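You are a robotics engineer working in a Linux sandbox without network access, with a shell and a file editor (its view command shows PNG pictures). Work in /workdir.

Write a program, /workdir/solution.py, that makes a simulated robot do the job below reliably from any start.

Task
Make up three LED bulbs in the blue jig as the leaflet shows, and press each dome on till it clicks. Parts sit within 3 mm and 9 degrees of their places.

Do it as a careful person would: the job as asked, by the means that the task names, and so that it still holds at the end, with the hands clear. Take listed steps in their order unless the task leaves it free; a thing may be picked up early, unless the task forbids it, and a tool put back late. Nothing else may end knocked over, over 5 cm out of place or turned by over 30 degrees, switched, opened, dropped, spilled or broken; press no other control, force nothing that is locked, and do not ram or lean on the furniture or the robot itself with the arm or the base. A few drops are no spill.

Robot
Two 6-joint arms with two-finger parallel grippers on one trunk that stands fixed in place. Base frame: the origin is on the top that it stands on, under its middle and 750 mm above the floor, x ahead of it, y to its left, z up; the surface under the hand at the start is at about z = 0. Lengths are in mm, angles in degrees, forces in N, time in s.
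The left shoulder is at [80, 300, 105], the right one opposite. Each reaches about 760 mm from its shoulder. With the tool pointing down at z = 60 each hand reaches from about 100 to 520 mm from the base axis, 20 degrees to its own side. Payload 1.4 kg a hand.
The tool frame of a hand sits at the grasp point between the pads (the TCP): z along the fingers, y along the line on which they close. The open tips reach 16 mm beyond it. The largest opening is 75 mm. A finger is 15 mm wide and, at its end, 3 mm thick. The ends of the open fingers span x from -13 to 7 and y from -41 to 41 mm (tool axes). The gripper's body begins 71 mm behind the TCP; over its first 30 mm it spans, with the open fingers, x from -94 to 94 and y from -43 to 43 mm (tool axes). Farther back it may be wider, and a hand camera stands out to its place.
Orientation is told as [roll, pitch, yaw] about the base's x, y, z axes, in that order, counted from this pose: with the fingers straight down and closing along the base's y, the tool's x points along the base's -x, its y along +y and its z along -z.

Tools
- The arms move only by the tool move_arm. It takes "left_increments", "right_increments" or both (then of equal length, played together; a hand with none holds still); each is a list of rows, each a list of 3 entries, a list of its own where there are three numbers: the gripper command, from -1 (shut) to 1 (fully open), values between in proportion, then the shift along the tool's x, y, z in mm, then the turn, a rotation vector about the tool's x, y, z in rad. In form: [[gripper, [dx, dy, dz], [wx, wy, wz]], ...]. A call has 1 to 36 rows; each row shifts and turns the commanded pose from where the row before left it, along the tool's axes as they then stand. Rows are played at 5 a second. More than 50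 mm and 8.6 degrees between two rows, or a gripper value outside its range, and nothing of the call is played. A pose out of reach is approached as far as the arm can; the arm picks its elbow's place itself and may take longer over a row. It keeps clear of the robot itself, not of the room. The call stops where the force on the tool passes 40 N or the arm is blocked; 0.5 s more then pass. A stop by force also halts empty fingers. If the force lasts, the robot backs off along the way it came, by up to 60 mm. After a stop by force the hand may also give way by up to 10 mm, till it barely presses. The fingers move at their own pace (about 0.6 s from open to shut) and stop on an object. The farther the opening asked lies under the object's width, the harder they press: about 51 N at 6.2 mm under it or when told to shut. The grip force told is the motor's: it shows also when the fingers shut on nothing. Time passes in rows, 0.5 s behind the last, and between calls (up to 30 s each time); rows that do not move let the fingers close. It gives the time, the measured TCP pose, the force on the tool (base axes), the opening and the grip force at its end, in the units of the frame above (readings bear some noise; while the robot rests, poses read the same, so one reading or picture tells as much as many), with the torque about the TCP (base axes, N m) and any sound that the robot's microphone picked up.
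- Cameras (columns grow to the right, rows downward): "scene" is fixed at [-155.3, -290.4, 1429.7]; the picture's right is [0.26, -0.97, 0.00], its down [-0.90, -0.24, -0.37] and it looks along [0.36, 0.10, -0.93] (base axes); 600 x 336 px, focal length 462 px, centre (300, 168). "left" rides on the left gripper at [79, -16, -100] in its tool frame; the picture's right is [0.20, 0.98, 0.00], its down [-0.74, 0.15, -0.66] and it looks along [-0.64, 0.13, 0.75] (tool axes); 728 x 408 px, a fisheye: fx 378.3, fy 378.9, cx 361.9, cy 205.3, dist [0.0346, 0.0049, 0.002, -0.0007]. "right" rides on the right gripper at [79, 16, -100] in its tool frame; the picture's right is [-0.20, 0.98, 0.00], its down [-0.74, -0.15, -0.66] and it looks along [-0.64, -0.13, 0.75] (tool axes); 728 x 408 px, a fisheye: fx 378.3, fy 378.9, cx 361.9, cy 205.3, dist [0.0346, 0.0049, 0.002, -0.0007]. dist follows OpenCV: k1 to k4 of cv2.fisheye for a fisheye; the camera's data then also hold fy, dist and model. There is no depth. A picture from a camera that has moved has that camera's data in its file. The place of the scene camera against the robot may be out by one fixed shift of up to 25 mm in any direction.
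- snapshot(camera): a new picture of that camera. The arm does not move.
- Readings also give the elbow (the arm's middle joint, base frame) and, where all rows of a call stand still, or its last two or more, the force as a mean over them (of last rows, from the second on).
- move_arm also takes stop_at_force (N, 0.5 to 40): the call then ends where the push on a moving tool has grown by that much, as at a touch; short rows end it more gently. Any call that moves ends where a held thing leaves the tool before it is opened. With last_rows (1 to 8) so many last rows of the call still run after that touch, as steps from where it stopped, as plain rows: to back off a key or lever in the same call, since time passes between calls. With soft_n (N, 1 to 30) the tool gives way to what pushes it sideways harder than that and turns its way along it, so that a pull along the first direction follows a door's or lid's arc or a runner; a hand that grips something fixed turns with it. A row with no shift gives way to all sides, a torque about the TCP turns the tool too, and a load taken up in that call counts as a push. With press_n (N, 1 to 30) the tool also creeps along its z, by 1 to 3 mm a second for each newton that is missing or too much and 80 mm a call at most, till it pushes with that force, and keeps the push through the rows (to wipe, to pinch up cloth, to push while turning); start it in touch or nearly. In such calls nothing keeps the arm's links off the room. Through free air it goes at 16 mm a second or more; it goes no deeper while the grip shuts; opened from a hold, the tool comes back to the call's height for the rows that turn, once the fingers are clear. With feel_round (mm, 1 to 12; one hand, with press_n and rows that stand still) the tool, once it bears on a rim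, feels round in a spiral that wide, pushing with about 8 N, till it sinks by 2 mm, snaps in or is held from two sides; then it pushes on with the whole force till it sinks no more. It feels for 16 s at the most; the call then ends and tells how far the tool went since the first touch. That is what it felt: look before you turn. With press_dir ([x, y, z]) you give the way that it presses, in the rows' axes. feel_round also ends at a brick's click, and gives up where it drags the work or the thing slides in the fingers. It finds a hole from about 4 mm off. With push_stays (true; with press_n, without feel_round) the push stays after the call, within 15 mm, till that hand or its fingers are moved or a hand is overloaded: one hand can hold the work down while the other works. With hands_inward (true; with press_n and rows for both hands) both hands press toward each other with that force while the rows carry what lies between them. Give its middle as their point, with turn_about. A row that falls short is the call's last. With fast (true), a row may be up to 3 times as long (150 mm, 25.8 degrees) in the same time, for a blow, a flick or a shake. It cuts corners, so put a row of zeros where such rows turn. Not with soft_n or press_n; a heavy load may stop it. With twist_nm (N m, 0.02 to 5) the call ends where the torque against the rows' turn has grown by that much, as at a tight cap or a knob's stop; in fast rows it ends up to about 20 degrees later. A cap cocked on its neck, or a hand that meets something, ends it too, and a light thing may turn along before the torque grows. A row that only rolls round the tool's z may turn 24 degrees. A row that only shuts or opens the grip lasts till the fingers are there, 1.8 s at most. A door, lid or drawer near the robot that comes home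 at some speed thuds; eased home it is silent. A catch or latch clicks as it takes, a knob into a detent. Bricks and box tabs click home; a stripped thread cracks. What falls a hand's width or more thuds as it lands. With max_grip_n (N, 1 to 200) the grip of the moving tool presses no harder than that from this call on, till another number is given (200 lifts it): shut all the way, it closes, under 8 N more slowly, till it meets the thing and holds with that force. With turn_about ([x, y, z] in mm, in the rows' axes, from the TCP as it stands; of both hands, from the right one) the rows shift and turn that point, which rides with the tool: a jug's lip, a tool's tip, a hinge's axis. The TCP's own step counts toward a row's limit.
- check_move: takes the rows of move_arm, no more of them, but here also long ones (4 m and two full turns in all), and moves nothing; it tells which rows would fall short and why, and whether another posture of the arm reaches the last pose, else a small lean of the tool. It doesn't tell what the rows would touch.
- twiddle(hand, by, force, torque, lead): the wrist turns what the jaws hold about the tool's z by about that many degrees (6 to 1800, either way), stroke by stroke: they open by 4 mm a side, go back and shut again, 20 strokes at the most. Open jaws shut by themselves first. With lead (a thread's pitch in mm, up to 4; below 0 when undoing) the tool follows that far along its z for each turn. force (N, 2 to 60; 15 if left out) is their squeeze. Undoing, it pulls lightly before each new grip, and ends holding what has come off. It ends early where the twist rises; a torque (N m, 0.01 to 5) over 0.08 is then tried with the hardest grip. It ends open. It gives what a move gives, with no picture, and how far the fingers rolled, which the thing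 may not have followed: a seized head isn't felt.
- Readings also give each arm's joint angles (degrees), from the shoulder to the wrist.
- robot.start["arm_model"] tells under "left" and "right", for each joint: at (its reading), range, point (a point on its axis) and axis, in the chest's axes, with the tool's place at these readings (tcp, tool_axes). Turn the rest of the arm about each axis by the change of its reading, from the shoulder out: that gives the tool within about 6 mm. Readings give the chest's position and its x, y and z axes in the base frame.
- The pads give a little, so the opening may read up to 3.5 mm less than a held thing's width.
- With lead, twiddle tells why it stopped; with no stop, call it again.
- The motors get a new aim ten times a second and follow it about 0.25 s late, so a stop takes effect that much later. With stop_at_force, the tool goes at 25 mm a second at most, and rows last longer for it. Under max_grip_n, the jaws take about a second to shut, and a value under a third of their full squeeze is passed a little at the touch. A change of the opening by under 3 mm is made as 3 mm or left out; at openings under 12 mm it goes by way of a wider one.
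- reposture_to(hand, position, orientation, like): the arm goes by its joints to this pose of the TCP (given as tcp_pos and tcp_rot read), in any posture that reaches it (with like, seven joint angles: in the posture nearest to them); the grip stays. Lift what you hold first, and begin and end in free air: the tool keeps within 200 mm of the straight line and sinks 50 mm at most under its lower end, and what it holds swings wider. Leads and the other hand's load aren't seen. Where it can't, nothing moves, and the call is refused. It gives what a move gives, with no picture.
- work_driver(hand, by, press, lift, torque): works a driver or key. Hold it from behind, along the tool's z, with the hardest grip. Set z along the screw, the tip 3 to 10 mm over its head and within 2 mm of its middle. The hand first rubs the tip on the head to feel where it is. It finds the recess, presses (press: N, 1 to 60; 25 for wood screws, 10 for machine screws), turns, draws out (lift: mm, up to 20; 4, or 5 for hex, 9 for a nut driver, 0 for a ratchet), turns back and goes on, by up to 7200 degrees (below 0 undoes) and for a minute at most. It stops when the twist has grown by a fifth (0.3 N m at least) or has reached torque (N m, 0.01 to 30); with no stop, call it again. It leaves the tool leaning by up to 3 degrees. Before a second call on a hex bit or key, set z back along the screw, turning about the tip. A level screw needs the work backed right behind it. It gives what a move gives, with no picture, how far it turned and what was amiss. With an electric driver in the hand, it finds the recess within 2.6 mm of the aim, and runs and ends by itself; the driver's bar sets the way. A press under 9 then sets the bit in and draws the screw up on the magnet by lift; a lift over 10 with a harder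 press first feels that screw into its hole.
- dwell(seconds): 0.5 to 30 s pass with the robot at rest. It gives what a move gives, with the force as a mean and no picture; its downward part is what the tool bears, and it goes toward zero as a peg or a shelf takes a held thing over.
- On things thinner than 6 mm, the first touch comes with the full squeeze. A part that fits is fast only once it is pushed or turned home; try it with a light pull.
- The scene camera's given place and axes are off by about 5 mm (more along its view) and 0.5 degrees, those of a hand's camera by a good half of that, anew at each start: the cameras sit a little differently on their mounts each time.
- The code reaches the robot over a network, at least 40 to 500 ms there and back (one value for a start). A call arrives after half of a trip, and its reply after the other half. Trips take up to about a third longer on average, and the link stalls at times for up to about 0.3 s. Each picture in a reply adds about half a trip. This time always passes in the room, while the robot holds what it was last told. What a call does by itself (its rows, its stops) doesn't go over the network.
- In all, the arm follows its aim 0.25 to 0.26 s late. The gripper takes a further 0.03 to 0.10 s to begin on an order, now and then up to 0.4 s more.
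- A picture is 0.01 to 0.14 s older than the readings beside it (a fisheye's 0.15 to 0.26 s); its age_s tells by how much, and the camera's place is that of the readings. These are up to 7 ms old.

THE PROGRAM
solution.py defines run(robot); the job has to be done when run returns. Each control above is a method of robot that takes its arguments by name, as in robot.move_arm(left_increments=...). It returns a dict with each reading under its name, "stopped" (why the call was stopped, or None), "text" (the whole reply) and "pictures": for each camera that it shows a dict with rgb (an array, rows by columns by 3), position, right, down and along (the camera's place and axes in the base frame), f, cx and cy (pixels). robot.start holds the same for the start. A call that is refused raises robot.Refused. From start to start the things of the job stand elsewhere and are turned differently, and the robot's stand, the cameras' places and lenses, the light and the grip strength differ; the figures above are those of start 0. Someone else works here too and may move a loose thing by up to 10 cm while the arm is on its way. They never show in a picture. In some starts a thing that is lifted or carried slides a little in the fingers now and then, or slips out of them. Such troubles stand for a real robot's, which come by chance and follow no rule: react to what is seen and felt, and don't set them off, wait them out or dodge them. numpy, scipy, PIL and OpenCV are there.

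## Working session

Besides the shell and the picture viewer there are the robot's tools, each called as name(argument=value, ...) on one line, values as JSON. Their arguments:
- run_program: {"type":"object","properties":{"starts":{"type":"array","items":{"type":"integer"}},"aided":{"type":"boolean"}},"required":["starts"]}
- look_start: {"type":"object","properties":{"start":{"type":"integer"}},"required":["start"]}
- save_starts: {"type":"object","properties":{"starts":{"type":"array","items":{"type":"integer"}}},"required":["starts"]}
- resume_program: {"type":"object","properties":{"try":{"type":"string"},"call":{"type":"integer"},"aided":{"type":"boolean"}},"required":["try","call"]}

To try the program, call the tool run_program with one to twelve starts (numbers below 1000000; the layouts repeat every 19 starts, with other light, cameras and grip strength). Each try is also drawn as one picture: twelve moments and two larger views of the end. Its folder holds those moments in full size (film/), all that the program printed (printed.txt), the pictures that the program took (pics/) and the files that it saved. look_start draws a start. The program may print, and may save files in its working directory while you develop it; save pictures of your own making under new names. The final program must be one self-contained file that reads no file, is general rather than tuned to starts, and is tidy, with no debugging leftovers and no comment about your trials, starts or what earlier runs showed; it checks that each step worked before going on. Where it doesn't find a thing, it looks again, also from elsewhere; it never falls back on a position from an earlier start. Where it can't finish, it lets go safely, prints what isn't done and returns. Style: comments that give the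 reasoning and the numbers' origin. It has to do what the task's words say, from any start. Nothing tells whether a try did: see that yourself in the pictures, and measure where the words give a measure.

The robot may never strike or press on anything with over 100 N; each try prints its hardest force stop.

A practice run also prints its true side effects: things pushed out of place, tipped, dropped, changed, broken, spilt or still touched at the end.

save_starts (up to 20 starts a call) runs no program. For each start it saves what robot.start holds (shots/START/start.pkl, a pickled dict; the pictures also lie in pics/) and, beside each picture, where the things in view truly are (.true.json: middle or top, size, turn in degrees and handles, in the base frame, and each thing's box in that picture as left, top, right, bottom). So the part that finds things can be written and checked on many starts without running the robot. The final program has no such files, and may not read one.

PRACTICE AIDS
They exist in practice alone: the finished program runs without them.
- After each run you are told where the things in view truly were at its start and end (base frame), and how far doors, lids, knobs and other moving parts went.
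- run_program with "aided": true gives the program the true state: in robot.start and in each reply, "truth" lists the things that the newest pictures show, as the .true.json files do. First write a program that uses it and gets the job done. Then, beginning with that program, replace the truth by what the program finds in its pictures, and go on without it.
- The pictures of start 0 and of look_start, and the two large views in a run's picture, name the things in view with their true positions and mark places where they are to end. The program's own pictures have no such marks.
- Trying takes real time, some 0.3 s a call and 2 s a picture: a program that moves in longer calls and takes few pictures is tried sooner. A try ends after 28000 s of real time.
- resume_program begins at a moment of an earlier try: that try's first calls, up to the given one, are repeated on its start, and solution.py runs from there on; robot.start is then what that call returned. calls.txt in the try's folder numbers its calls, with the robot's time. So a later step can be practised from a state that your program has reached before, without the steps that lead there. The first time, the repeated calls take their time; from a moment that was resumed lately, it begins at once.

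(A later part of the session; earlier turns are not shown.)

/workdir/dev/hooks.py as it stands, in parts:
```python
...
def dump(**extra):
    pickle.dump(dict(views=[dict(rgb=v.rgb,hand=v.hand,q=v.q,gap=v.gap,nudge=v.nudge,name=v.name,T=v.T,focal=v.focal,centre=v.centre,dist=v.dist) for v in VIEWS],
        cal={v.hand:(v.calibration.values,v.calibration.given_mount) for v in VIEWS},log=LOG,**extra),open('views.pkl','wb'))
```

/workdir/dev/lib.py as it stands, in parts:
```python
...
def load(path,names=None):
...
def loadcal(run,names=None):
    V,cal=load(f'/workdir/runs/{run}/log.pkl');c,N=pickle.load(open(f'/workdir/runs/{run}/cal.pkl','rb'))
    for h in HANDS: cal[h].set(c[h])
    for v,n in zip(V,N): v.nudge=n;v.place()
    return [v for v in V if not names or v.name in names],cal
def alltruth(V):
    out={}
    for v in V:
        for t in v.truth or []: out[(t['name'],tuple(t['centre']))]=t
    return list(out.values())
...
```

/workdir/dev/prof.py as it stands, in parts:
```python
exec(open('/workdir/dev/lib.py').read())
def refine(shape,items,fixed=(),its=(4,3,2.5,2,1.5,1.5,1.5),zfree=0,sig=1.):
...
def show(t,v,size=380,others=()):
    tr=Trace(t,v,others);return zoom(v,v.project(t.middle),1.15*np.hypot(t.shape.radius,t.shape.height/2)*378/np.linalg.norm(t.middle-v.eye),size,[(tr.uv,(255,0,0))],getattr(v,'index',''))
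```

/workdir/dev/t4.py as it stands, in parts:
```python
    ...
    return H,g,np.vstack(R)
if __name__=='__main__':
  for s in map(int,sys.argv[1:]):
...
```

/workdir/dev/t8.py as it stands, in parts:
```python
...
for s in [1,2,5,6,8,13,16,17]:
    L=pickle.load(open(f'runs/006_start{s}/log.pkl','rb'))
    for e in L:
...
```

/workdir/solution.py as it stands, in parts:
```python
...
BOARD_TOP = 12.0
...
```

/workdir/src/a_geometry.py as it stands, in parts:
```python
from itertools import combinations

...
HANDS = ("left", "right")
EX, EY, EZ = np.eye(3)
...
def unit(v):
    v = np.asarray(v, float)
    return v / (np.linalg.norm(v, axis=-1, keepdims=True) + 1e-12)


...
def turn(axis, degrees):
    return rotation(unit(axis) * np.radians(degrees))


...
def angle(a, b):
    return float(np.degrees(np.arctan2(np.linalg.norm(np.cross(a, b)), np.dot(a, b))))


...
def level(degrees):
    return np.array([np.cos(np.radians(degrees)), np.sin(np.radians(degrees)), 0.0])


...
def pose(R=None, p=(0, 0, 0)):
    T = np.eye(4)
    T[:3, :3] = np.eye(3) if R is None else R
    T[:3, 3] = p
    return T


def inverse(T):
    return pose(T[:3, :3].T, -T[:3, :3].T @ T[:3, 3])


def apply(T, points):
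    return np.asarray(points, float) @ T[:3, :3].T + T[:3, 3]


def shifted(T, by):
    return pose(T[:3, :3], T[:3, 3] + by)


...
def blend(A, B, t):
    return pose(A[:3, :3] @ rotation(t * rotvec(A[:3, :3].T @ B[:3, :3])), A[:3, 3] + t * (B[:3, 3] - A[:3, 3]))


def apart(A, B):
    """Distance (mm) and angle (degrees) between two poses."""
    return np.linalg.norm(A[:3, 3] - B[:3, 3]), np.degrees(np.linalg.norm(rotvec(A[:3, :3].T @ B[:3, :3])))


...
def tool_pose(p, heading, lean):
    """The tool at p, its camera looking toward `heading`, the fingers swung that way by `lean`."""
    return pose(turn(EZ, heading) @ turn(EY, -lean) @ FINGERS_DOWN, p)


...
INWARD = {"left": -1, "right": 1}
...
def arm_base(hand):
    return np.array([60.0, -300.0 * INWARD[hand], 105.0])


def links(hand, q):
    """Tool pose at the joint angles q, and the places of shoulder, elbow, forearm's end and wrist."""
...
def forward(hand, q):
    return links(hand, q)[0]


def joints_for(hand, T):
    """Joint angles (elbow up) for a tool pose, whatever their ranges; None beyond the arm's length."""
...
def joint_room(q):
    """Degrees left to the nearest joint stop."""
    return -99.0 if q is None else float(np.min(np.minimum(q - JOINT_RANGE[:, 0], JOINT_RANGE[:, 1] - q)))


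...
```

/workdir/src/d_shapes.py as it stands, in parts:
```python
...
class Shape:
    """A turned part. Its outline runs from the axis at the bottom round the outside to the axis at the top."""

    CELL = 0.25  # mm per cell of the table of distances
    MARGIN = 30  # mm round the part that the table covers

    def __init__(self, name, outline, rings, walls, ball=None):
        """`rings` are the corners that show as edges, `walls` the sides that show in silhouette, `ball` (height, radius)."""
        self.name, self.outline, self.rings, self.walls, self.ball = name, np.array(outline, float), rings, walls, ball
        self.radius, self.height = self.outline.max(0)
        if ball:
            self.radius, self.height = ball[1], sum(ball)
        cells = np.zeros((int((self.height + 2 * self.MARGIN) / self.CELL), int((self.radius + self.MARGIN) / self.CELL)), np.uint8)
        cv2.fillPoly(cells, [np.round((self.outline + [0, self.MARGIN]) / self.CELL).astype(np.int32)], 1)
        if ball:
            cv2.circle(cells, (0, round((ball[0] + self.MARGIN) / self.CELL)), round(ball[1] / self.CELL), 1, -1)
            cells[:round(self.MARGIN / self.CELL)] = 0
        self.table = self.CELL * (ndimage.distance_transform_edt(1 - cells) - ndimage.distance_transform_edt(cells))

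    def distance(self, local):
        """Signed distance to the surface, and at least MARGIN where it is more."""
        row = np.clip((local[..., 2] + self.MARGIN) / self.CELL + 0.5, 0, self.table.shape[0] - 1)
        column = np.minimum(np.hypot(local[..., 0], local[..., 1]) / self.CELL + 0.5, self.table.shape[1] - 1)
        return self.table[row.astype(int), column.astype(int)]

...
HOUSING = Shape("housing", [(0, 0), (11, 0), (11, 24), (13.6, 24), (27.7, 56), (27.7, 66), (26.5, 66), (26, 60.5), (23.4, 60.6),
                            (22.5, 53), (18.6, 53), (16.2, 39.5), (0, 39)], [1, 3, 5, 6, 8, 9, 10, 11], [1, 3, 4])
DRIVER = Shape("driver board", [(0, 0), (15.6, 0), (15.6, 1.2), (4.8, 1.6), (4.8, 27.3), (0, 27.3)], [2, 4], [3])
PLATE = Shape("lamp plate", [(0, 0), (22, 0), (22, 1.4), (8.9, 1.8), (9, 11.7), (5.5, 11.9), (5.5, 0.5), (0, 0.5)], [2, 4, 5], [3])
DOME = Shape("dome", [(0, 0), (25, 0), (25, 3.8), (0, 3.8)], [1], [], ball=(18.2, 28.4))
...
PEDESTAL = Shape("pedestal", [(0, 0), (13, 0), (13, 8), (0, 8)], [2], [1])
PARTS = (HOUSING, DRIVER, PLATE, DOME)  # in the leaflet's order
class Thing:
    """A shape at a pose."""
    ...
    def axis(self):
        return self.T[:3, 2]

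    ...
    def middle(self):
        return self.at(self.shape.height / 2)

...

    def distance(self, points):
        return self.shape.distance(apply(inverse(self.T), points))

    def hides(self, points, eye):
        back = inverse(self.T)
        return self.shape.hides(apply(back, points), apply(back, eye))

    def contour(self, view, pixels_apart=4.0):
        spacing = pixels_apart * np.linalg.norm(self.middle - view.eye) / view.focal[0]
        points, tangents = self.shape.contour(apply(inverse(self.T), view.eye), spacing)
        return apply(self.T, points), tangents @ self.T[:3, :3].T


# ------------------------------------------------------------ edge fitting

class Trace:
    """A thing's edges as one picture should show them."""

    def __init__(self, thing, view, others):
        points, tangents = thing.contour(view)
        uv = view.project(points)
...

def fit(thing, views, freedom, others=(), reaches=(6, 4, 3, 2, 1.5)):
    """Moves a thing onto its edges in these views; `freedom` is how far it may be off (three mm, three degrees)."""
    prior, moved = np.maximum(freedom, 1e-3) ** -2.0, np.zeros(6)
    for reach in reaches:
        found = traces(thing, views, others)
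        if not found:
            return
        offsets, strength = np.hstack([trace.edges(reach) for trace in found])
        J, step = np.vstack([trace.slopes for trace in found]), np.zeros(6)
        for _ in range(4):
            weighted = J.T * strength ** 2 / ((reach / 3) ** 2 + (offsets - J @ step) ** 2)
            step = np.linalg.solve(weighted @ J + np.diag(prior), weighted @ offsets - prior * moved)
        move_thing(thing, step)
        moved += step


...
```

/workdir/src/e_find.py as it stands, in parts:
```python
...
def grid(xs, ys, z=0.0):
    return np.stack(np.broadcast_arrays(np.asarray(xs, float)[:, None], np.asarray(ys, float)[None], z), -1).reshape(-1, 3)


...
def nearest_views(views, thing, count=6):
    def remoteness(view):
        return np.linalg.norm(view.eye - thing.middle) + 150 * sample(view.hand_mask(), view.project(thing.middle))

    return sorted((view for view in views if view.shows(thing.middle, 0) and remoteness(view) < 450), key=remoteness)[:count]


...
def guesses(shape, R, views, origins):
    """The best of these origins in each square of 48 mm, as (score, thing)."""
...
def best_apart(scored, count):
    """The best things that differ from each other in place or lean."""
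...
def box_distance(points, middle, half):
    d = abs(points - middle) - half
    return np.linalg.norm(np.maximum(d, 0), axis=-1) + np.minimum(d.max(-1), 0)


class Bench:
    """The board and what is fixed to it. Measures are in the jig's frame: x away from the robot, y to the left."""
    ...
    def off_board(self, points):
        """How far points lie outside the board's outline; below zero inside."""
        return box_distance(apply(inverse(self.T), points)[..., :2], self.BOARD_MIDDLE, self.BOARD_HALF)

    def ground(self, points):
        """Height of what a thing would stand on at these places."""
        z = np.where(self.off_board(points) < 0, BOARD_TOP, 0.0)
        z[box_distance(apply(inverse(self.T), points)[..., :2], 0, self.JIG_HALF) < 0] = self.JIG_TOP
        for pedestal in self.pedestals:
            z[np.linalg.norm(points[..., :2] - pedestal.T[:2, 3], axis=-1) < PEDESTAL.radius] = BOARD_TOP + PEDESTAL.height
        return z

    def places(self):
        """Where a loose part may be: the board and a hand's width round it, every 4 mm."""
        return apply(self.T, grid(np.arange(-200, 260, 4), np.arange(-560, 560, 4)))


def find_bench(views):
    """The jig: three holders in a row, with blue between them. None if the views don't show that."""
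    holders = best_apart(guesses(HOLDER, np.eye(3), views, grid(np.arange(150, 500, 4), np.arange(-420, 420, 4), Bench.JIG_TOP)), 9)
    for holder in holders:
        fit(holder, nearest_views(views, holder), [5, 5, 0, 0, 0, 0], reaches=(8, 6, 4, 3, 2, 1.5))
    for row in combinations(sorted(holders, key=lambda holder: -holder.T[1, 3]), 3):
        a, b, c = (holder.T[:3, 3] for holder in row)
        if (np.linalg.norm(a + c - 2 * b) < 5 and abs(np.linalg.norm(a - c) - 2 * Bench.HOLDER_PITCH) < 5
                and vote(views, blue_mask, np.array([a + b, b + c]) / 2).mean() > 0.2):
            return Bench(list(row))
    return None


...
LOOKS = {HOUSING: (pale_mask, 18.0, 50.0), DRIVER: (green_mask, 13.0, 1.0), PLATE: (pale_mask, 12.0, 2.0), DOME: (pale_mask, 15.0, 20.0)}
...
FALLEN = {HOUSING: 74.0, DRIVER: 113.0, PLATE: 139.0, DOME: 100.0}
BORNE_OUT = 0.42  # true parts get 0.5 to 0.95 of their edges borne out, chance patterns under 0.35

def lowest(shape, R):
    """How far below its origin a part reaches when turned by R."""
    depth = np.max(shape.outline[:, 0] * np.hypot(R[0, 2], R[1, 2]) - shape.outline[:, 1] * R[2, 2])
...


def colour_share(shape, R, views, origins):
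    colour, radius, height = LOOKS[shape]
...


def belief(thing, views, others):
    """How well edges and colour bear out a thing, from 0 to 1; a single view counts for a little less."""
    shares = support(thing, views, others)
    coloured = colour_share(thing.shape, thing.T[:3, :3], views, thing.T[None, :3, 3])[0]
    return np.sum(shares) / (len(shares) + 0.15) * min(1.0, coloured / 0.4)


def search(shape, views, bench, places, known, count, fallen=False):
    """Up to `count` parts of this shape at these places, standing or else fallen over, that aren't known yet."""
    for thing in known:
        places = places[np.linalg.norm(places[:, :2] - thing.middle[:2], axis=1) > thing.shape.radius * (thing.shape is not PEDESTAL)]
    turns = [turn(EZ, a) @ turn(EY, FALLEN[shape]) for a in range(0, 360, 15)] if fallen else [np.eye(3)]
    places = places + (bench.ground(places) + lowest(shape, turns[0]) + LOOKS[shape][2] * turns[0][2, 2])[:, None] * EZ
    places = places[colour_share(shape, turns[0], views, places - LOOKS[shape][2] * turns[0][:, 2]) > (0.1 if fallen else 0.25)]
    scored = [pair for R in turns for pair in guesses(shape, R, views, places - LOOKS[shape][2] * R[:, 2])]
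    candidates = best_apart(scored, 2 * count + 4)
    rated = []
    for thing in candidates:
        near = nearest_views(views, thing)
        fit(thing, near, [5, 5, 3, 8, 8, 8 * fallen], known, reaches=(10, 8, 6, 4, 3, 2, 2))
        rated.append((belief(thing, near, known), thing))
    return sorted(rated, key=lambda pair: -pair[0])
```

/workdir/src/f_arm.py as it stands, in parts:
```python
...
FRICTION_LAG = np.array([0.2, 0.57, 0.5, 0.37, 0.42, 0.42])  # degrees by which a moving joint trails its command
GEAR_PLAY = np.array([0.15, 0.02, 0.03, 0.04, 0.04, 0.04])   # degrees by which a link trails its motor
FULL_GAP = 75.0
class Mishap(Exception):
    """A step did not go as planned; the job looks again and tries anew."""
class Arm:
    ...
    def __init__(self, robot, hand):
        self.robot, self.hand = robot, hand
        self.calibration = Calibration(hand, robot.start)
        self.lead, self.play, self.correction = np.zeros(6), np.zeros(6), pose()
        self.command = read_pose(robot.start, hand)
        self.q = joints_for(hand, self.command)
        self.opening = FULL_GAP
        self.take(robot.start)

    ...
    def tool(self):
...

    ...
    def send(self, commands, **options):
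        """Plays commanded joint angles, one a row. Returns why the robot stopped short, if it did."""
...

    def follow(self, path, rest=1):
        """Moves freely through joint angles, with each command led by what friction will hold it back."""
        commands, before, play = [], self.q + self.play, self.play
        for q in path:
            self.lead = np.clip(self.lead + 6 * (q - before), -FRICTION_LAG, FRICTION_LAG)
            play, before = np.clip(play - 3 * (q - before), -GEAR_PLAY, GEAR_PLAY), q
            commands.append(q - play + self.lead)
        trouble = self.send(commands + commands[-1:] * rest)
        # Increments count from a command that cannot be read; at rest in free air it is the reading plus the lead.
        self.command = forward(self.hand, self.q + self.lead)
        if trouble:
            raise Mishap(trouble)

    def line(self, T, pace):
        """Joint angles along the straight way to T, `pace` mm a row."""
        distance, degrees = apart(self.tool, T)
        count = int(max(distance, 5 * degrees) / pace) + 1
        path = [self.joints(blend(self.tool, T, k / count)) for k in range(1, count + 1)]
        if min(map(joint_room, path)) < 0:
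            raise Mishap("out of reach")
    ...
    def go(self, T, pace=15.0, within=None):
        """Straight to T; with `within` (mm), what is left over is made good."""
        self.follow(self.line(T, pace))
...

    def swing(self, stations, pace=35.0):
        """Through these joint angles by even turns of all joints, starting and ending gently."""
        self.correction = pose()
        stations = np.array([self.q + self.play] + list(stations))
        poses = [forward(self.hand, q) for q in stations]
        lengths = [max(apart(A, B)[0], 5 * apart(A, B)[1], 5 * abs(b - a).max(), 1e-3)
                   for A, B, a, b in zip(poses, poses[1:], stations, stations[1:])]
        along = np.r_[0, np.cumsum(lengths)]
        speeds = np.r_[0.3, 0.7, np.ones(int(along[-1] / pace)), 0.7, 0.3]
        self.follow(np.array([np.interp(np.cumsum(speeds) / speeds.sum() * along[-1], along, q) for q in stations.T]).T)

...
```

```bash
cd /workdir; python3 - <<'E'
s=open('src/d_shapes.py').read()
s=s.replace("MARGIN = 30  #","MARGIN = 80  #")
s=s.replace('''def fit(thing, views, freedom, others=(), reaches=(6, 4, 3, 2, 1.5)):
    """Moves a thing onto its edges in these views; `freedom` is how far it may be off (three mm, three degrees)."""
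    prior, moved = np.maximum(freedom, 1e-3) ** -2.0, np.zeros(6)
''','''def fit(thing, views, freedom, others=(), reaches=(6, 4, 3, 2, 1.5), axes=np.eye(3)):
    """Moves a thing onto its edges in these views. `freedom` is how far it may be off along (mm) and about (degrees) the axes."""
    both = np.kron(np.eye(2), axes)
    prior, moved = both @ np.diag(np.maximum(freedom, 1e-3) ** -2.0) @ both.T, np.zeros(6)
''')
s=s.replace("np.linalg.solve(weighted @ J + np.diag(prior), weighted @ offsets - prior * moved)","np.linalg.solve(weighted @ J + prior, weighted @ offsets - prior @ moved)")
open('src/d_shapes.py','w').write(s)

s=open('src/e_find.py').read()
s=s[:s.index('    def places(self):')]+'''    def distance(self, points):
        """Distance to the table, the board and the jig's block."""
        local = apply(inverse(self.T), points)
        board = box_distance(local, [*self.BOARD_MIDDLE, 0], [*self.BOARD_HALF, BOARD_TOP])
        return np.minimum(np.minimum(board, box_distance(local, 0, [*self.JIG_HALF, self.JIG_TOP])), points[..., 2])

    def bounds(self, points):
        """Distance to where the hands must not go: the leaflet behind the board, and the wall beyond its left end."""
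        x, y, z = np.moveaxis(apply(inverse(self.T), points), -1, 0)
        # The leaflet (420 wide, up to 50 off the middle) stands 10 mm behind the board and leans back by 27 degrees.
        leaflet = np.maximum((208 - x) * np.cos(np.radians(25)) + z * np.sin(np.radians(25)), abs(y) - 270)
        return np.minimum(leaflet, self.BOARD_HALF[1] + 150 - y)

    def places(self):
        """Where a loose part may be: the board and a hand's width round it, every 4 mm."""
        places = apply(self.T, grid(np.arange(-200, 260, 4), np.arange(-560, 560, 4)))
        return places[self.bounds(places) > 5]


'''+s[s.index('def find_bench'):s.index('def search(')]+'''def search(shape, views, bench, places, known, fallen=False):
    """Parts of this shape that stand, or else lie, at these places and aren't known yet; the surest first."""
    for thing in known:
        if thing.shape is not PEDESTAL:
            places = places[np.linalg.norm(places[:, :2] - thing.middle[:2], axis=1) > thing.shape.radius]
    turns = [turn(EZ, a) @ turn(EY, FALLEN[shape]) for a in range(0, 360, 15)] if fallen else [np.eye(3)]
    height = LOOKS[shape][2]
    places = places * [1, 1, 0] + (bench.ground(places) + lowest(shape, turns[0]) + height * turns[0][2, 2])[:, None] * EZ
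    places = places[colour_share(shape, turns[0], views, places - height * turns[0][:, 2]) > (0.1 if fallen else 0.25)]
    scored = [pair for R in turns for pair in guesses(shape, R, views, places - height * R[:, 2])]
    found = []
    rated = [settle(thing, views, bench, known) for thing in best_apart(scored, 9)]
    for sure, thing in sorted(rated, key=lambda pair: -pair[0]):
        if sure > BORNE_OUT and not any(overlap(thing, other) for other in found + known):
            found.append(thing)
            thing.sure = sure
    return found


def settle(guess, views, bench, others):
    """Fits a guess; one that overhangs the board's edge may have tipped over it, so that is tried too."""
    tries, p = [guess], guess.T[:3, 3]
    if guess.tilt < 45 and abs(bench.off_board(p)) < guess.shape.outline[1, 0]:
        outward = unit([bench.off_board(p + e) - bench.off_board(p - e) for e in np.eye(3)])
        for degrees in (14, 24, 34):
            R = turn(np.cross(EZ, outward), degrees)
            tries.append(Thing(guess.shape, pose(R, guess.middle - guess.shape.height / 2 * R[:, 2])))
            tries[-1].T[2, 3] = lowest(guess.shape, R)
    near = nearest_views(views, guess)
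    for thing in tries:
        fit(thing, near, [5, 5, 3, 8, 8, 8], others, reaches=(10, 8, 6, 4, 3, 2, 2))
    return max(((belief(thing, near, others), thing) for thing in tries), key=lambda pair: pair[0])


def overlap(a, b):
    return min(b.distance(apply(a.T, a.shape.skin)).min(), a.distance(apply(b.T, b.shape.skin)).min()) < -2.5 or (
        a.shape in PARTS and b.shape in PARTS and np.linalg.norm(a.middle - b.middle) < 0.8 * min(a.shape.radius, b.shape.radius))
'''
s=s.replace('''    return np.sum(shares) / (len(shares) + 0.15) * min(1.0, coloured / 0.4)''','''    # The housing's inner edges are white on white, so a third of them never show.
    return np.sum(shares) / (len(shares) + 0.15) * min(1.0, coloured / 0.4) * (1.3 if thing.shape is HOUSING else 1.0)''')
s=s.replace("BORNE_OUT = 0.42  # true parts get 0.5 to 0.95 of their edges borne out, chance patterns under 0.35","BORNE_OUT = 0.5  # true parts get 0.6 to 0.9 of their edges borne out, chance patterns under 0.4")
open('src/e_find.py','w').write(s)

s=open('src/d_shapes.py').read()
s=s.replace('''ndimage.distance_transform_edt(cells))
''','''ndimage.distance_transform_edt(cells))
        corners = [*self.outline[1:-1], *((self.outline[1:-2] + self.outline[2:-1]) / 2)]
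        if ball:
            corners += [(ball[1] * np.cos(a), ball[0] + ball[1] * np.sin(a)) for a in (0, 0.5, 1, 1.5)]
        self.skin = np.array([r * level(a) + z * EZ for r, z in corners for a in range(0, 360, 30)])
''')
open('src/d_shapes.py','w').write(s)
E
cat > dev/t9.py <<'E'
exec(open('/workdir/dev/lib.py').read())
NAME={HOUSING:'housing',DRIVER:'driver',PLATE:'plate',DOME:'dome'}
def truth_in_map(T,bench):
    j=[t for t in T if 'jig' in t['name']][0];A=bench.T@inverse(pose(turn(EZ,j['yaw']+90),[*j['centre'][:2],0]))
    return [(s,apply(A,t['centre']),t) for t in T for s in PARTS if NAME[s] in t['name']]
if __name__=='__main__':
  for r in sys.argv[1:]:
    V,cal=loadcal('006_start'+r);T=alltruth(V);S=[v for v in V if v.name=='survey']
    t0=time.time();b=find_bench(S)
    TT=truth_in_map(T,b);P=b.places();K=[]
    for fallen in (False,True):
      for s in PARTS:
        n=3-sum(k.shape is s for k in K)
        if n==0: continue
        G=search(s,S,b,P,b.fixtures+K,fallen);out=[];K+=G[:n]
        for t in G:
            d=min((np.linalg.norm(c-t.middle),NAME[k][:2],i['tilt']) for k,c,i in TT)
            out.append('%.2f(%s%d'%(t.sure,d[1],d[0])+(' t%d/%d)'%(t.tilt,d[2]) if d[0]<15 else ')'))
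        print(' ',NAME[s][:2],'F'*fallen,' '.join(out))
    print(r,len(K),'%.0fs'%(time.time()-t0))
    pickle.dump(([h.T for h in b.holders],[(PARTS.index(k.shape),k.T) for k in K]),open(f'runs/006_start{r}/found.pkl','wb'))
E
python3 dev/t9.py 1 2 5 6 > /tmp/a & python3 dev/t9.py 8 13 16 17 > /tmp/b; wait; cat /tmp/a /tmp/b
```

```text
  ho  0.92(ho1 t1/0) 0.71(ho0 t0/0)
  dr  0.87(dr1 t0/0) 0.79(dr0 t0/0) 0.79(dr1 t0/0)
  pl  0.84(pl0 t0/0) 0.84(pl0 t0/0) 0.84(pl0 t0/0)
  do  0.83(do0 t2/0) 0.78(do1 t1/0) 0.77(do0 t0/0)
  ho F 0.96(ho2 t74/74)
1 12 39s
  ho  0.83(ho0 t0/0) 0.67(ho0 t0/0) 0.62(ho0 t1/0)
  dr  0.90(dr0 t0/0) 0.86(dr0 t0/0)
  pl  0.88(pl0 t0/0) 0.84(pl0 t0/0) 0.83(pl0 t0/0)
  do  0.86(do0 t0/0) 0.83(do0 t0/0) 0.82(do0 t1/0)
  dr F 0.84(dr1 t115/113)
2 12 14s
  ho  0.75(ho0 t0/0) 0.67(ho0 t1/0)
  dr  0.85(dr0 t0/0) 0.78(dr0 t0/0) 0.74(dr0 t0/0)
  pl  0.86(pl0 t0/0) 0.84(pl0 t0/0) 0.80(pl0 t0/0)
  do  0.86(do0 t22/22) 0.81(do0 t0/0) 0.75(do0 t0/0)
  ho F 0.84(ho0 t73/74) 0.75(pl134) 0.65(do131)
5 12 43s
  ho  0.81(ho1 t1/0) 0.78(ho0 t0/0) 0.77(ho1 t1/0)
  dr  0.88(dr0 t0/0) 0.85(dr0 t0/0) 0.85(dr0 t0/0)
  pl  0.86(pl0 t0/0) 0.85(pl0 t0/0) 0.80(pl0 t0/0)
  do  0.85(do1 t23/23) 0.78(do0 t0/0) 0.75(do0 t2/0)
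6 12 12s
  ho  0.73(ho0 t0/0) 0.65(ho1 t1/0) 0.56(ho1 t0/0)
  dr  0.89(dr0 t1/0) 0.78(dr1 t1/0)
  pl  0.85(pl0 t0/0) 0.85(pl0 t0/0) 0.82(pl0 t0/0)
  do  0.85(do1 t2/0) 0.84(do0 t1/0) 0.82(do2 t17/18)
  dr F 
8 11 15s
  ho  0.87(ho1 t1/0) 0.85(ho1 t1/0) 0.78(ho1 t0/0)
  dr  0.89(dr1 t0/0) 0.87(dr0 t0/0)
  pl  0.82(pl0 t1/0) 0.80(pl0 t1/0) 0.78(pl0 t1/0)
  do  0.80(do0 t1/0) 0.80(do1 t1/0) 0.78(do1 t3/0)
  dr F 0.85(dr1 t116/113)
13 12 18s
  ho  0.92(ho0 t0/0) 0.82(ho0 t0/0)
  dr  0.88(dr0 t1/0) 0.83(dr1 t0/0) 0.77(dr1 t0/0)
  pl  0.88(pl0 t0/0) 0.87(pl0 t0/0) 0.86(pl0 t0/0)
  do  0.82(do0 t0/0) 0.80(do0 t2/0) 0.80(do0 t0/0)
  ho F 0.97(ho0 t72/74) 0.67(do103)
16 12 41s
  ho  0.80(ho2 t0/0) 0.67(ho0 t0/0) 0.64(ho1 t0/0)
  dr  0.86(dr1 t0/0) 0.84(dr1 t0/0) 0.77(dr1 t2/0)
  pl  0.85(pl0 t0/0) 0.85(pl0 t0/0) 0.84(pl0 t0/0) 0.69(do115) 0.63(do151)
  do  0.81(do0 t1/0) 0.79(do1 t0/0) 0.72(do2 t5/0)
17 12 11s
```

```bash
cd /workdir; cat > src/g_plan.py <<'E'
# ------------------------------------------------------------------ planning

def hand_balls(hand, gap):
    """The hand as balls (x, y, z, radius) in tool axes; all but the fingers have some millimetres to spare."""
    balls = []
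    for z in (13.5, 9, 4, -2, -8, -15, -22, -30, -42, -52):
        x0, x1, thick = (np.interp(-z, -FINGER[:, 0], FINGER[:, k]) for k in (1, 2, 3))
        for x in np.linspace(x0, x1, 3 if z > 0 else 6):
            balls += [(x, side * (gap / 2 + t), z, 0) for side in (1, -1) for t in (0, thick)]
    balls += [(x, y, -73, 20) for x in np.linspace(-80, 7, 5) for y in (-40, -14, 14, 40)]  # the fingers' carriage
    balls += [(-44, 0, z, 38) for z in (-105, -135, -166)]                                  # the motor
    balls += [(88, 17 * INWARD[hand], -110, 27), (55, 10 * INWARD[hand], -135, 18), (20, 0, -150, 18)]  # the camera on its stalk
    return np.array(balls, float)


def link_balls(arm, q):
    """The links from the elbow to the wrist as balls in the room."""
    _, elbow, fore, wrist = apply(arm.calibration.foot, links(arm.hand, q + arm.calibration.values[:6])[1])
    return np.c_[np.r_[np.linspace(elbow, fore, 6), [(fore + wrist) / 2, wrist]], np.full(8, 46.0)]


def placed(T, balls):
    return np.c_[apply(T, balls[:, :3]), balls[:, 3]]


def rod_distance(points, a, b):
    t = np.clip((points - a) @ (b - a) / np.dot(b - a, b - a), 0, 1)
    return np.linalg.norm(points - a - t[..., None] * (b - a), axis=-1)


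class Room:
    """What one arm has to keep clear of. `things` may be changed as parts come and go."""

    def __init__(self, bench, things, arm, other_q):
        self.bench, self.things, self.arm = bench, things, arm
        other = arm.partner
        self.other = np.r_[link_balls(other, other_q), placed(other.calibration.tool(other_q), hand_balls(other.hand, FULL_GAP)[-26:])]
        self.other_tcp = other.calibration.tool(other_q)[:3, 3]

    def gaps(self, balls, things):
        """For each set of balls, the least gap to these things."""
        points, least = balls[..., :3], np.full(balls.shape[:-1], 50.0)
        for thing in things:
            near = np.sum((points - thing.middle) ** 2, -1) < 110 ** 2
            least[near] = np.minimum(least[near], thing.distance(points[near]) - balls[near][:, 3])
        return least.min(-1)

    def clearance(self, path, gap, load=None, met=()):
        """For joint angles along a path: the gap to the ground and the things `met` on purpose, and the gap to all else."""
        arm, own = self.arm, hand_balls(self.arm.hand, gap)
        if load is not None:
            own = np.r_[own, np.c_[load, np.zeros(len(load))]]
        balls = np.array([np.r_[placed(arm.calibration.tool(q), own), link_balls(arm, q)] for q in path])
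        points, radii = balls[..., :3], balls[..., 3]
        close = np.minimum((self.bench.distance(points) - radii).min(-1), self.gaps(balls, met))
        rest = np.minimum(self.bench.bounds(points), np.linalg.norm(points[..., :2], axis=-1) - 60)  # the trunk's mast
        for hand in HANDS:
            rest = np.minimum(rest, rod_distance(points, arm_base(hand) * [1, 1, 0], arm_base(hand)) - 70)
        rest = np.minimum(rest, np.linalg.norm(points - self.other_tcp, axis=-1) - 50) - radii
        coarse = balls[:, ::-1][:, :len(own) + 8 - 200]
        to_other = np.linalg.norm(coarse[..., None, :3] - self.other[:, :3], axis=-1) - coarse[..., 3:] - self.other[:, 3]
        rest = np.minimum(rest.min(-1), to_other.min((1, 2)) - 10)
        return close, np.minimum(rest, self.gaps(balls, [thing for thing in self.things if thing not in met]))

    def route(self, goal, gap, load=None):
        """Stations for a swing to these joint angles, raised at the shoulder as far as is needed to pass over things."""
        start, best = self.arm.q, (-np.inf, None)
        ends = [self.arm.calibration.tool(q)[:3, 3] for q in (start, goal)]
        at_ends = np.minimum(*self.clearance([start, goal], gap, load))
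        for up, down in sorted(product((0, 6, 13, 22, 34), repeat=2), key=sum):
            stations = [start, raised(start, up), raised(goal, down), goal]
            path = np.vstack([np.linspace(a, b, int(abs(b - a).max() / 2.5) + 2)[1:] for a, b in zip(stations, stations[1:])])
            if min(map(joint_room, path)) < min(0.5, joint_room(start)):
                continue
            # The arm cuts corners and trails, so the margin grows with the distance from either end.
            away = np.linalg.norm(np.array([self.arm.calibration.tool(q)[:3, 3] for q in path])[:, None] - ends, axis=-1)
            slack = np.min(np.minimum(*self.clearance(path, gap, load)) - np.minimum((at_ends - 2 + 0.3 * away).min(1), 22))
            if slack > best[0]:
                best = (slack, stations[1:])
            if slack >= 0:
                break
        return best[1] if best[0] > -10 else None


def raised(q, degrees):
    return q - [0, degrees, 0, 0, 0, 0]


class Grip:
    """How a kind of part is held and put in. Heights are in mm on the part's own axis."""

    def __init__(self, height, width, opening, force, seat, entry):
        self.height, self.width, self.opening, self.force = height, width, opening, force
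        self.seat, self.entry = seat, entry  # its origin above the holder's: when home, and when it first can touch


GRIPS = {HOUSING: Grip(56.0, 55.4, 75.0, 20.0, 8.0, 26.0),   # by the short cylinder under its rim
         DRIVER: Grip(18.0, 9.6, 30.0, 12.0, 47.0, 74.0),    # by its post, above the small components
         PLATE: Grip(9.3, 18.0, 34.0, 15.0, 61.0, 74.5),     # by its boss, the tips just off the LEDs
         DOME: Grip(16.0, 56.8, 75.0, 15.0, 68.0, 74.0)}     # by its equator, the tips above the skirt
PINCH = np.array([1.5, 0.0, 9.0])  # the spot on the pads that meets the part's axis (tool axes)
BACK_OFF = 42.0                    # mm from the grasp at which the open tips are clear of any part


def grasp_pose(shape, heading, lean):
    """The tool in the part's frame."""
    return tool_pose(GRIPS[shape].height * EZ, heading, lean) @ pose(p=-PINCH)


def backed_off(T, by=BACK_OFF):
    """The tool drawn back between its own axis and the vertical."""
    return shifted(T, by * unit(EZ - T[:3, 2]))


def strain(arm, poses):
    """A cost for holding the tool at these poses, infinite out of reach, and the joint angles."""
    path = [arm.joints(T) for T in poses]
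    room = min(map(joint_room, path))
    if room < 3 or min(q[2] for q in path) < 32:  # a nearly straight elbow cannot hold a course
        return np.inf, None
    return max(0, 15 - room) * 0.5 + max(0, 60 - path[0][2]) * 0.2 + abs(path[0][5]) * 0.03 + abs(path[0][4] - 90) * 0.05, path


def visit_cost(room, shape, T, lift, met, opening):
    """Cost of going to a grasp at T and leaving it, one way with the part lifted by `lift`; infinite if it would touch."""
    cost, path = strain(room.arm, [T, backed_off(T, BACK_OFF / 2), backed_off(T), shifted(T, lift * EZ)])
    if path is None:
        return np.inf
    close, rest = room.clearance(path, opening, met=met)
    return np.inf if close.min() < 0.8 or rest.min() < 3 else cost + max(0, 16 - rest.min())
E
sed -i 's/^from itertools import combinations/from itertools import combinations, product/' src/a_geometry.py
python3 - <<'E'
s=open('/workdir/src/f_arm.py').read()
s=s.replace('''    def follow(self, path, rest=1):
        """Moves freely through joint angles, with each command led by what friction will hold it back."""
        commands, before, play = [], self.q + self.play, self.play
        for q in path:
            self.lead = np.clip(self.lead + 6 * (q - before), -FRICTION_LAG, FRICTION_LAG)
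            play, before = np.clip(play - 3 * (q - before), -GEAR_PLAY, GEAR_PLAY), q
            commands.append(q - play + self.lead)
        trouble = self.send(commands + commands[-1:] * rest)
        # Increments count from a command that cannot be read; at rest in free air it is the reading plus the lead.
        self.command = forward(self.hand, self.q + self.lead)
        if trouble:
            raise Mishap(trouble)

    def line(self, T, pace):
        """Joint angles along the straight way to T, `pace` mm a row."""
        distance, degrees = apart(self.tool, T)
        count = int(max(distance, 5 * degrees) / pace) + 1
        path = [self.joints(blend(self.tool, T, k / count)) for k in range(1, count + 1)]
''','''    def follow(self, path, touching=False, **options):
        """Moves through joint angles, with each command led by what friction will hold it back."""
        commands, play = [], self.play
        for q in path:
            self.lead = np.clip(self.lead + 6 * (q - self.aim), -FRICTION_LAG, FRICTION_LAG)
            play, self.aim = np.clip(play - 3 * (q - self.aim), -GEAR_PLAY, GEAR_PLAY), q
            commands.append(q - play + self.lead)
        trouble = self.send(commands + commands[-1:], **options)
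        if trouble or not touching:
            # Increments count from a command that cannot be read; at rest in free air it is the reading plus the lead.
            self.command, self.aim = forward(self.hand, self.q + self.lead), self.q + self.play
        if trouble:
            raise Mishap(trouble)

    def line(self, T, pace):
        """Joint angles along the straight way to T, `pace` mm a row."""
        start = self.correction @ self.calibration.tool(self.aim)
        distance, degrees = apart(start, T)
        count = int(max(distance, 5 * degrees) / pace) + 1
        path = [self.joints(blend(start, T, k / count)) for k in range(1, count + 1)]
''')
s=s.replace('''        self.q = joints_for(hand, self.command)
''','''        self.q = self.aim = joints_for(hand, self.command)
''')
s=s.replace('''    def swing(self''','''    def push(self, T, pace=3.0):
        """Aims at T where something may be in the way; the soft joints give. Returns by how much the tool fell short."""
        self.follow(self.line(T, pace), touching=True)
        return T[:3, 3] - self.tool[:3, 3]

    def swing(self''')
s=s.replace("stations = np.array([self.q + self.play] + list(stations))","stations = np.array([self.aim] + list(stations))")
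open('/workdir/src/f_arm.py','w').write(s)
E
cat > /tmp/t.py <<'E'
exec(open('/workdir/dev/lib.py').read())
class Fake:
    def __init__(s,c): s.calibration=c;s.hand=c.hand
    def joints(s,T): return s.calibration.joints(T)
for r in '1 2 8 13 17'.split():
    V,cal=loadcal('006_start'+r);H,K=pickle.load(open(f'runs/006_start{r}/found.pkl','rb'))
    b=Bench([Thing(HOLDER,T) for T in H]);K=[Thing(PARTS[k],T) for k,T in K]
    A=[Fake(cal[h]) for h in HANDS];A[0].partner,A[1].partner=A[1],A[0]
    for a in A: a.q=a.joints(tool_pose([260,-INWARD[a.hand]*310,180],0,14))
    t0=time.time()
    for k in K:
        out=[]
        for a in A:
            room=Room(b,b.fixtures+K,a,a.partner.q)
            for lean in ((5,15,25,35) if k.tilt<50 else (-30,-20,45,55)):
                C=[visit_cost(room,k.shape,k.T@grasp_pose(k.shape,h,lean),20,[k]+b.pedestals,GRIPS[k.shape].opening) for h in range(0,360,15)]
                out.append('%2d/%4.1f'%(np.isfinite(C).sum(),min(C)) if np.isfinite(C).any() else '   -   ')
            out.append('|')
        print(r,k.shape.name[:3],'%4d %4d %3d'%(*k.middle[:2],k.tilt),' '.join(out))
    print(time.time()-t0)
E
python3 /tmp/t.py
```

```text
1 hou  449  194   1  8/11.8 13/ 0.6 13/ 0.1 11/ 0.1 |    -       -       -       -    |
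1 hou  227  148   0 16/ 0.2 15/ 0.2 14/ 0.6 10/ 1.9 |    -     5/ 5.4  9/ 0.4 10/ 0.4 |
1 dri  351  230   0 16/ 0.1 15/ 0.1 12/ 0.1 10/ 0.2 |    -       -       -       -    |
1 dri  336  -63   0 16/ 7.1 12/ 0.3 12/ 0.3 11/ 1.4 | 16/ 0.3 15/ 0.4 14/ 0.4  8/ 0.5 |
1 dri  147  269   0    -       -       -       -    |    -       -       -       -    |
1 lam  253 -452   0    -       -       -       -    | 16/ 0.2 15/ 0.3 14/ 0.4 10/ 1.5 |
1 lam  252 -377   0    -       -       -       -    | 16/ 0.2 13/ 1.0 10/ 1.3  9/ 2.7 |
1 lam  251 -301   0    -       -       -       -    | 16/ 0.6 11/ 1.2  9/ 1.6  7/ 2.1 |
1 dom  335 -336   2    -       -       -       -    | 16/ 0.3 15/ 0.4 14/ 0.3 11/ 0.4 |
1 dom  335 -525   1    -       -       -       -    | 16/ 0.4 15/ 0.4 14/ 0.3 14/ 0.3 |
1 dom  423 -179   0    -       -       -     2/ 5.9 | 10/ 2.2 15/ 0.7 14/ 0.4 11/ 0.9 |
1 hou  330  407  74    -       -       -       -    |    -       -       -       -    |
2.3949341773986816
2 hou  430  240   0 16/ 3.4 13/ 0.3 12/ 0.4 12/ 0.5 |    -       -       -       -    |
2 hou  228  125   0 17/ 0.3 15/ 0.0 13/ 0.1 11/ 1.1 |    -     9/ 0.3 10/ 0.3 10/ 0.4 |
2 hou  289  302   1 16/ 0.8 15/ 0.1 13/ 0.7  9/ 1.0 |    -       -       -       -    |
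2 dri  417  -61   0    -       -     9/ 0.8  5/ 0.9 | 15/ 0.7 15/ 0.1 13/ 0.6  7/ 2.0 |
2 dri  392  151   0 16/ 0.2 16/ 0.3 11/ 0.3  4/ 0.4 |    -       -       -     3/ 0.4 |
2 lam  291 -384   0    -       -       -       -    | 16/ 0.2 15/ 0.2 14/ 0.5 11/ 1.8 |
2 lam  288 -459   0    -       -       -       -    | 16/ 0.2 15/ 0.2 14/ 0.3 11/ 0.3 |
2 lam  294 -309   0    -       -       -       -    | 16/ 0.1 15/ 0.1 14/ 0.7  9/ 2.0 |
2 dom  479 -390   0    -       -       -       -    |  7/ 9.7 11/ 7.1 12/ 0.7 11/ 1.7 |
2 dom  364 -346   0    -       -       -       -    | 16/ 0.2 15/ 0.2 14/ 0.3 11/ 0.4 |
2 dom  462 -157   1    -       -       -       -    | 16/ 1.4 15/ 0.1 14/ 1.0  9/ 1.6 |
2 dri  440  361 115    -       -       -       -    |    -       -       -       -    |
2.2671334743499756
8 hou  276   74   0 16/ 1.1 15/ 0.1 13/ 0.1 11/ 0.8 |    -    11/ 0.1 11/ 0.1 11/ 0.1 |
8 hou  484  115   1    -     8/ 0.9 10/ 0.3 10/ 0.6 |    -       -       -       -    |
8 hou  397  152   0 16/ 3.2 13/ 0.2 12/ 0.3 12/ 0.3 |    -       -       -     4/ 1.2 |
8 dri  423  -22   1    -     8/ 0.6  9/ 0.8  3/ 1.8 | 16/ 7.3 12/ 0.2 11/ 0.3  7/ 1.3 |
8 dri  432   42   1    -    12/ 0.3  7/ 0.4  3/ 4.1 |    -     5/ 3.6  7/ 0.2  6/ 2.0 |
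8 lam  308 -403   0    -       -       -       -    | 16/ 0.2 15/ 0.3 14/ 0.4 10/ 0.5 |
8 lam  307 -554   0    -       -       -       -    | 15/ 0.0 15/ 0.1 15/ 0.1 13/ 0.1 |
8 lam  307 -478   0    -       -       -       -    | 16/ 0.2 15/ 0.3 14/ 0.3 13/ 0.4 |
8 dom  489 -607   2    -       -       -       -    |    -       -     8/ 0.3  7/ 0.4 |
8 dom  423 -206   1    -       -       -       -    | 15/ 0.1 15/ 0.1 14/ 0.1  7/ 3.7 |
8 dom  368 -655  17    -       -       -       -    |    -       -     6/ 0.8  8/ 0.7 |
1.9349665641784668
13 hou  473  119   1    -    10/ 0.2 10/ 0.3 10/ 0.6 |    -       -       -     1/ 3.7 |
13 hou  386   87   1 16/ 1.5 15/ 0.2 13/ 0.2 12/ 1.6 |    -       -     7/ 0.2  9/ 0.2 |
13 hou  271  133   0 16/ 0.1 15/ 0.2 14/ 0.3  8/ 2.4 |    -     4/ 5.2  9/ 0.1 10/ 0.1 |
13 dri  454  204   0 16/ 0.1 15/ 0.2 11/ 0.2  8/ 0.2 |    -       -       -       -    |
13 dri  438 -162   0    -       -       -     1/ 3.3 | 16/ 0.2 15/ 0.2 14/ 0.3  9/ 3.7 |
13 lam  298 -551   1    -       -       -       -    | 16/ 0.1 15/ 0.1 15/ 0.1 13/ 0.2 |
13 lam  298 -400   1    -       -       -       -    | 16/ 0.2 15/ 0.2 14/ 0.3 10/ 0.4 |
13 lam  298 -475   1    -       -       -       -    | 16/ 0.3 15/ 0.3 14/ 0.4 13/ 0.5 |
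13 dom  403 -251   1    -       -       -       -    | 16/ 0.3 16/ 0.2 14/ 0.3 11/ 0.4 |
13 dom  483 -531   1    -       -       -       -    |    -    11/ 0.0 10/ 0.0  9/ 0.0 |
13 dom  344 -628   3    -       -       -       -    | 16/ 3.8 14/ 0.4 12/ 0.3 12/ 0.4 |
13 dri  169  152 116    -       -       -       -    |    -       -       -       -    |
2.173999309539795
17 hou  331  461   0 16/ 0.1 14/ 0.1 13/ 0.1 12/ 0.1 |    -       -       -       -    |
17 hou  156   59   0 12/ 0.2 11/ 0.2 10/ 0.3  9/ 0.4 | 13/ 1.7 10/ 0.1  7/ 0.1  6/ 0.1 |
17 hou  171  221   0 13/ 2.4  8/ 5.1  2/19.0    -    |    -       -       -     2/ 3.5 |
17 dri  341  243   0 16/ 0.2 15/ 0.2 13/ 1.1  8/ 1.3 |    -       -       -       -    |
17 dri  383  185   0 16/ 0.1 15/ 0.1 14/ 0.2 11/ 1.2 |    -       -       -     3/ 2.6 |
17 dri  249  445   2 16/ 0.6 15/ 0.3 14/ 0.5  9/ 1.7 |    -       -       -       -    |
17 lam  241 -354   0    -       -       -       -    | 15/ 1.0 11/ 1.4  9/ 2.4  6/ 3.1 |
17 lam  242 -279   0    -       -       -       -    | 14/ 0.8 12/ 1.7  9/ 2.2  7/ 2.9 |
17 lam  243 -204   0    -       -       -     2/ 0.4 | 17/ 0.0 13/ 1.2 10/ 1.7  9/ 2.1 |
17 dom  362  -62   1    -    10/ 0.1 11/ 0.1  7/ 1.6 | 16/ 0.2 15/ 0.2 14/ 0.3  9/ 0.4 |
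17 dom  268 -428   0    -       -       -       -    | 16/ 0.1 15/ 0.1 14/ 0.6 11/ 1.1 |
17 dom  167 -240   5    -       -       -       -    |    -       -       -       -    |
2.6376664638519287
```

```bash
cd /workdir; cat > dev/fake.py <<'E'
exec(open('/workdir/dev/lib.py').read())
class Fake:
    def __init__(s,c): s.calibration=c;s.hand=c.hand
    def joints(s,T): return s.calibration.joints(T)
def scene(r):
    V,cal=loadcal('006_start%s'%r);H,K=pickle.load(open(f'runs/006_start{r}/found.pkl','rb'))
    b=Bench([Thing(HOLDER,T) for T in H]);K=[Thing(PARTS[k],T) for k,T in K]
    A=[Fake(cal[h]) for h in HANDS];A[0].partner,A[1].partner=A[1],A[0]
    for a in A: a.q=a.joints(tool_pose([260,-INWARD[a.hand]*310,180],0,14))
    return V,b,K,A
E
cat > /tmp/t.py <<'E'
exec(open('/workdir/dev/fake.py').read())
for r,i,ai in (('1',4,0),('17',11,1),('1',11,0),('2',11,0),('13',11,0)):
    V,b,K,A=scene(r);k=K[i];a=A[ai];room=Room(b,b.fixtures+K,a,a.partner.q)
    print(r,k.shape.name,k.middle,k.axis)
    for lean in (-40,-30,-20,-10,0,10,20,35,50,65):
        best=[]
        for h in range(0,360,10):
            T=k.T@grasp_pose(k.shape,h,lean);c,path=strain(a,[T,backed_off(T,21),backed_off(T),shifted(T,20*EZ)])
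            if path is None: continue
            close,rest=room.clearance(path,GRIPS[k.shape].opening,met=[k]);best.append((min(close.min(),rest.min()-2),h,close.min(),rest.min(),c,angle(T[:3,2],-EZ)))
        print('  ',lean,len(best),np.round(max(best),1) if best else '')
E
python3 /tmp/t.py
```

```text
1 driver board [147.69 269.01  25.86] [ 0. -0.  1.]
   -40 30 [ 2.1 50.   8.3  4.1  5.2 40.1]
   -30 28 [ 1.6 30.  10.2  3.6  4.2 30.2]
   -20 27 [ 5.  20.  10.2  7.   2.9 20.2]
   -10 27 [-8.5 20.  10.2 -6.5  1.8 10.2]
   0 27 [-21.6  10.   10.2 -19.6   0.7   0.3]
   10 24 [-29.8  10.   10.2 -27.8   0.9   9.8]
   20 19 [-36.3 250.   10.2 -34.3  10.   20. ]
   35 5 [-53.4 340.   10.2 -51.4   3.5  34.7]
   50 0 
   65 0 
17 dome [ 167.56 -240.34   36.91] [0.01 0.09 1.  ]
   -40 23 [  1.4 340.    6.5   3.4   6.6  39.3]
   -30 31 [  9.2 100.    9.2  13.3   4.5  34.9]
   -20 32 [ 9.2 90.   9.2 15.9  3.2 25.1]
   -10 29 [  9.  340.    9.   14.8   1.6  10.3]
   0 27 [  8.7 350.    9.2  10.7   1.4   5.2]
   10 24 [ -3.9 120.    9.2  -1.9   4.    6.8]
   20 21 [ -2.9 300.    9.2  -0.9   8.3  24.2]
   35 16 [ -6.8 110.    9.1  -4.8   9.2  30.5]
   50 4 [-54.3  60.    9.1 -52.3   9.9  45.2]
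   65 0 
1 housing [330.39 407.89  18.93] [-0.16  0.95  0.26]
   -40 0 
   -30 0 
   -20 0 
   -10 0 
   0 0 
   10 0 
   20 0 
   35 9 [-156.6  330.    -3.  -154.6    2.8   45.5]
   50 11 [-96.3 320.   -3.4 -94.3   3.   41.7]
   65 11 [-48.7 330.    2.2 -46.7   2.7  28.5]
2 driver board [440.4  361.6    8.75] [ 0.02  0.9  -0.43]
   -40 0 
   -30 0 
   -20 0 
   -10 0 
   0 0 
   10 0 
   20 0 
   35 0 
   50 2 [-134.4  310.   -84.9 -132.4    8.7   80.8]
   65 6 [-74.1 300.  -73.9 -72.1   6.1  77.3]
13 driver board [169.96 152.6    9.98] [-0.9  -0.01 -0.44]
   -40 0 
   -30 1 [-95.6 250.  -95.6 -73.9  11.1 103.2]
   -20 3 [-96.1 240.  -96.1 -55.3   7.9 105.1]
   -10 0 
   0 0 
   10 0 
   20 5 [-117.   350.  -117.   -36.2    8.    96.3]
   35 10 [-79.8   0.  -79.8  -5.6   3.4  81. ]
   50 10 [-53.2   0.  -53.2   4.9   3.7  66. ]
   65 7 [-23.9   0.  -23.9  16.9   3.8  51. ]
```

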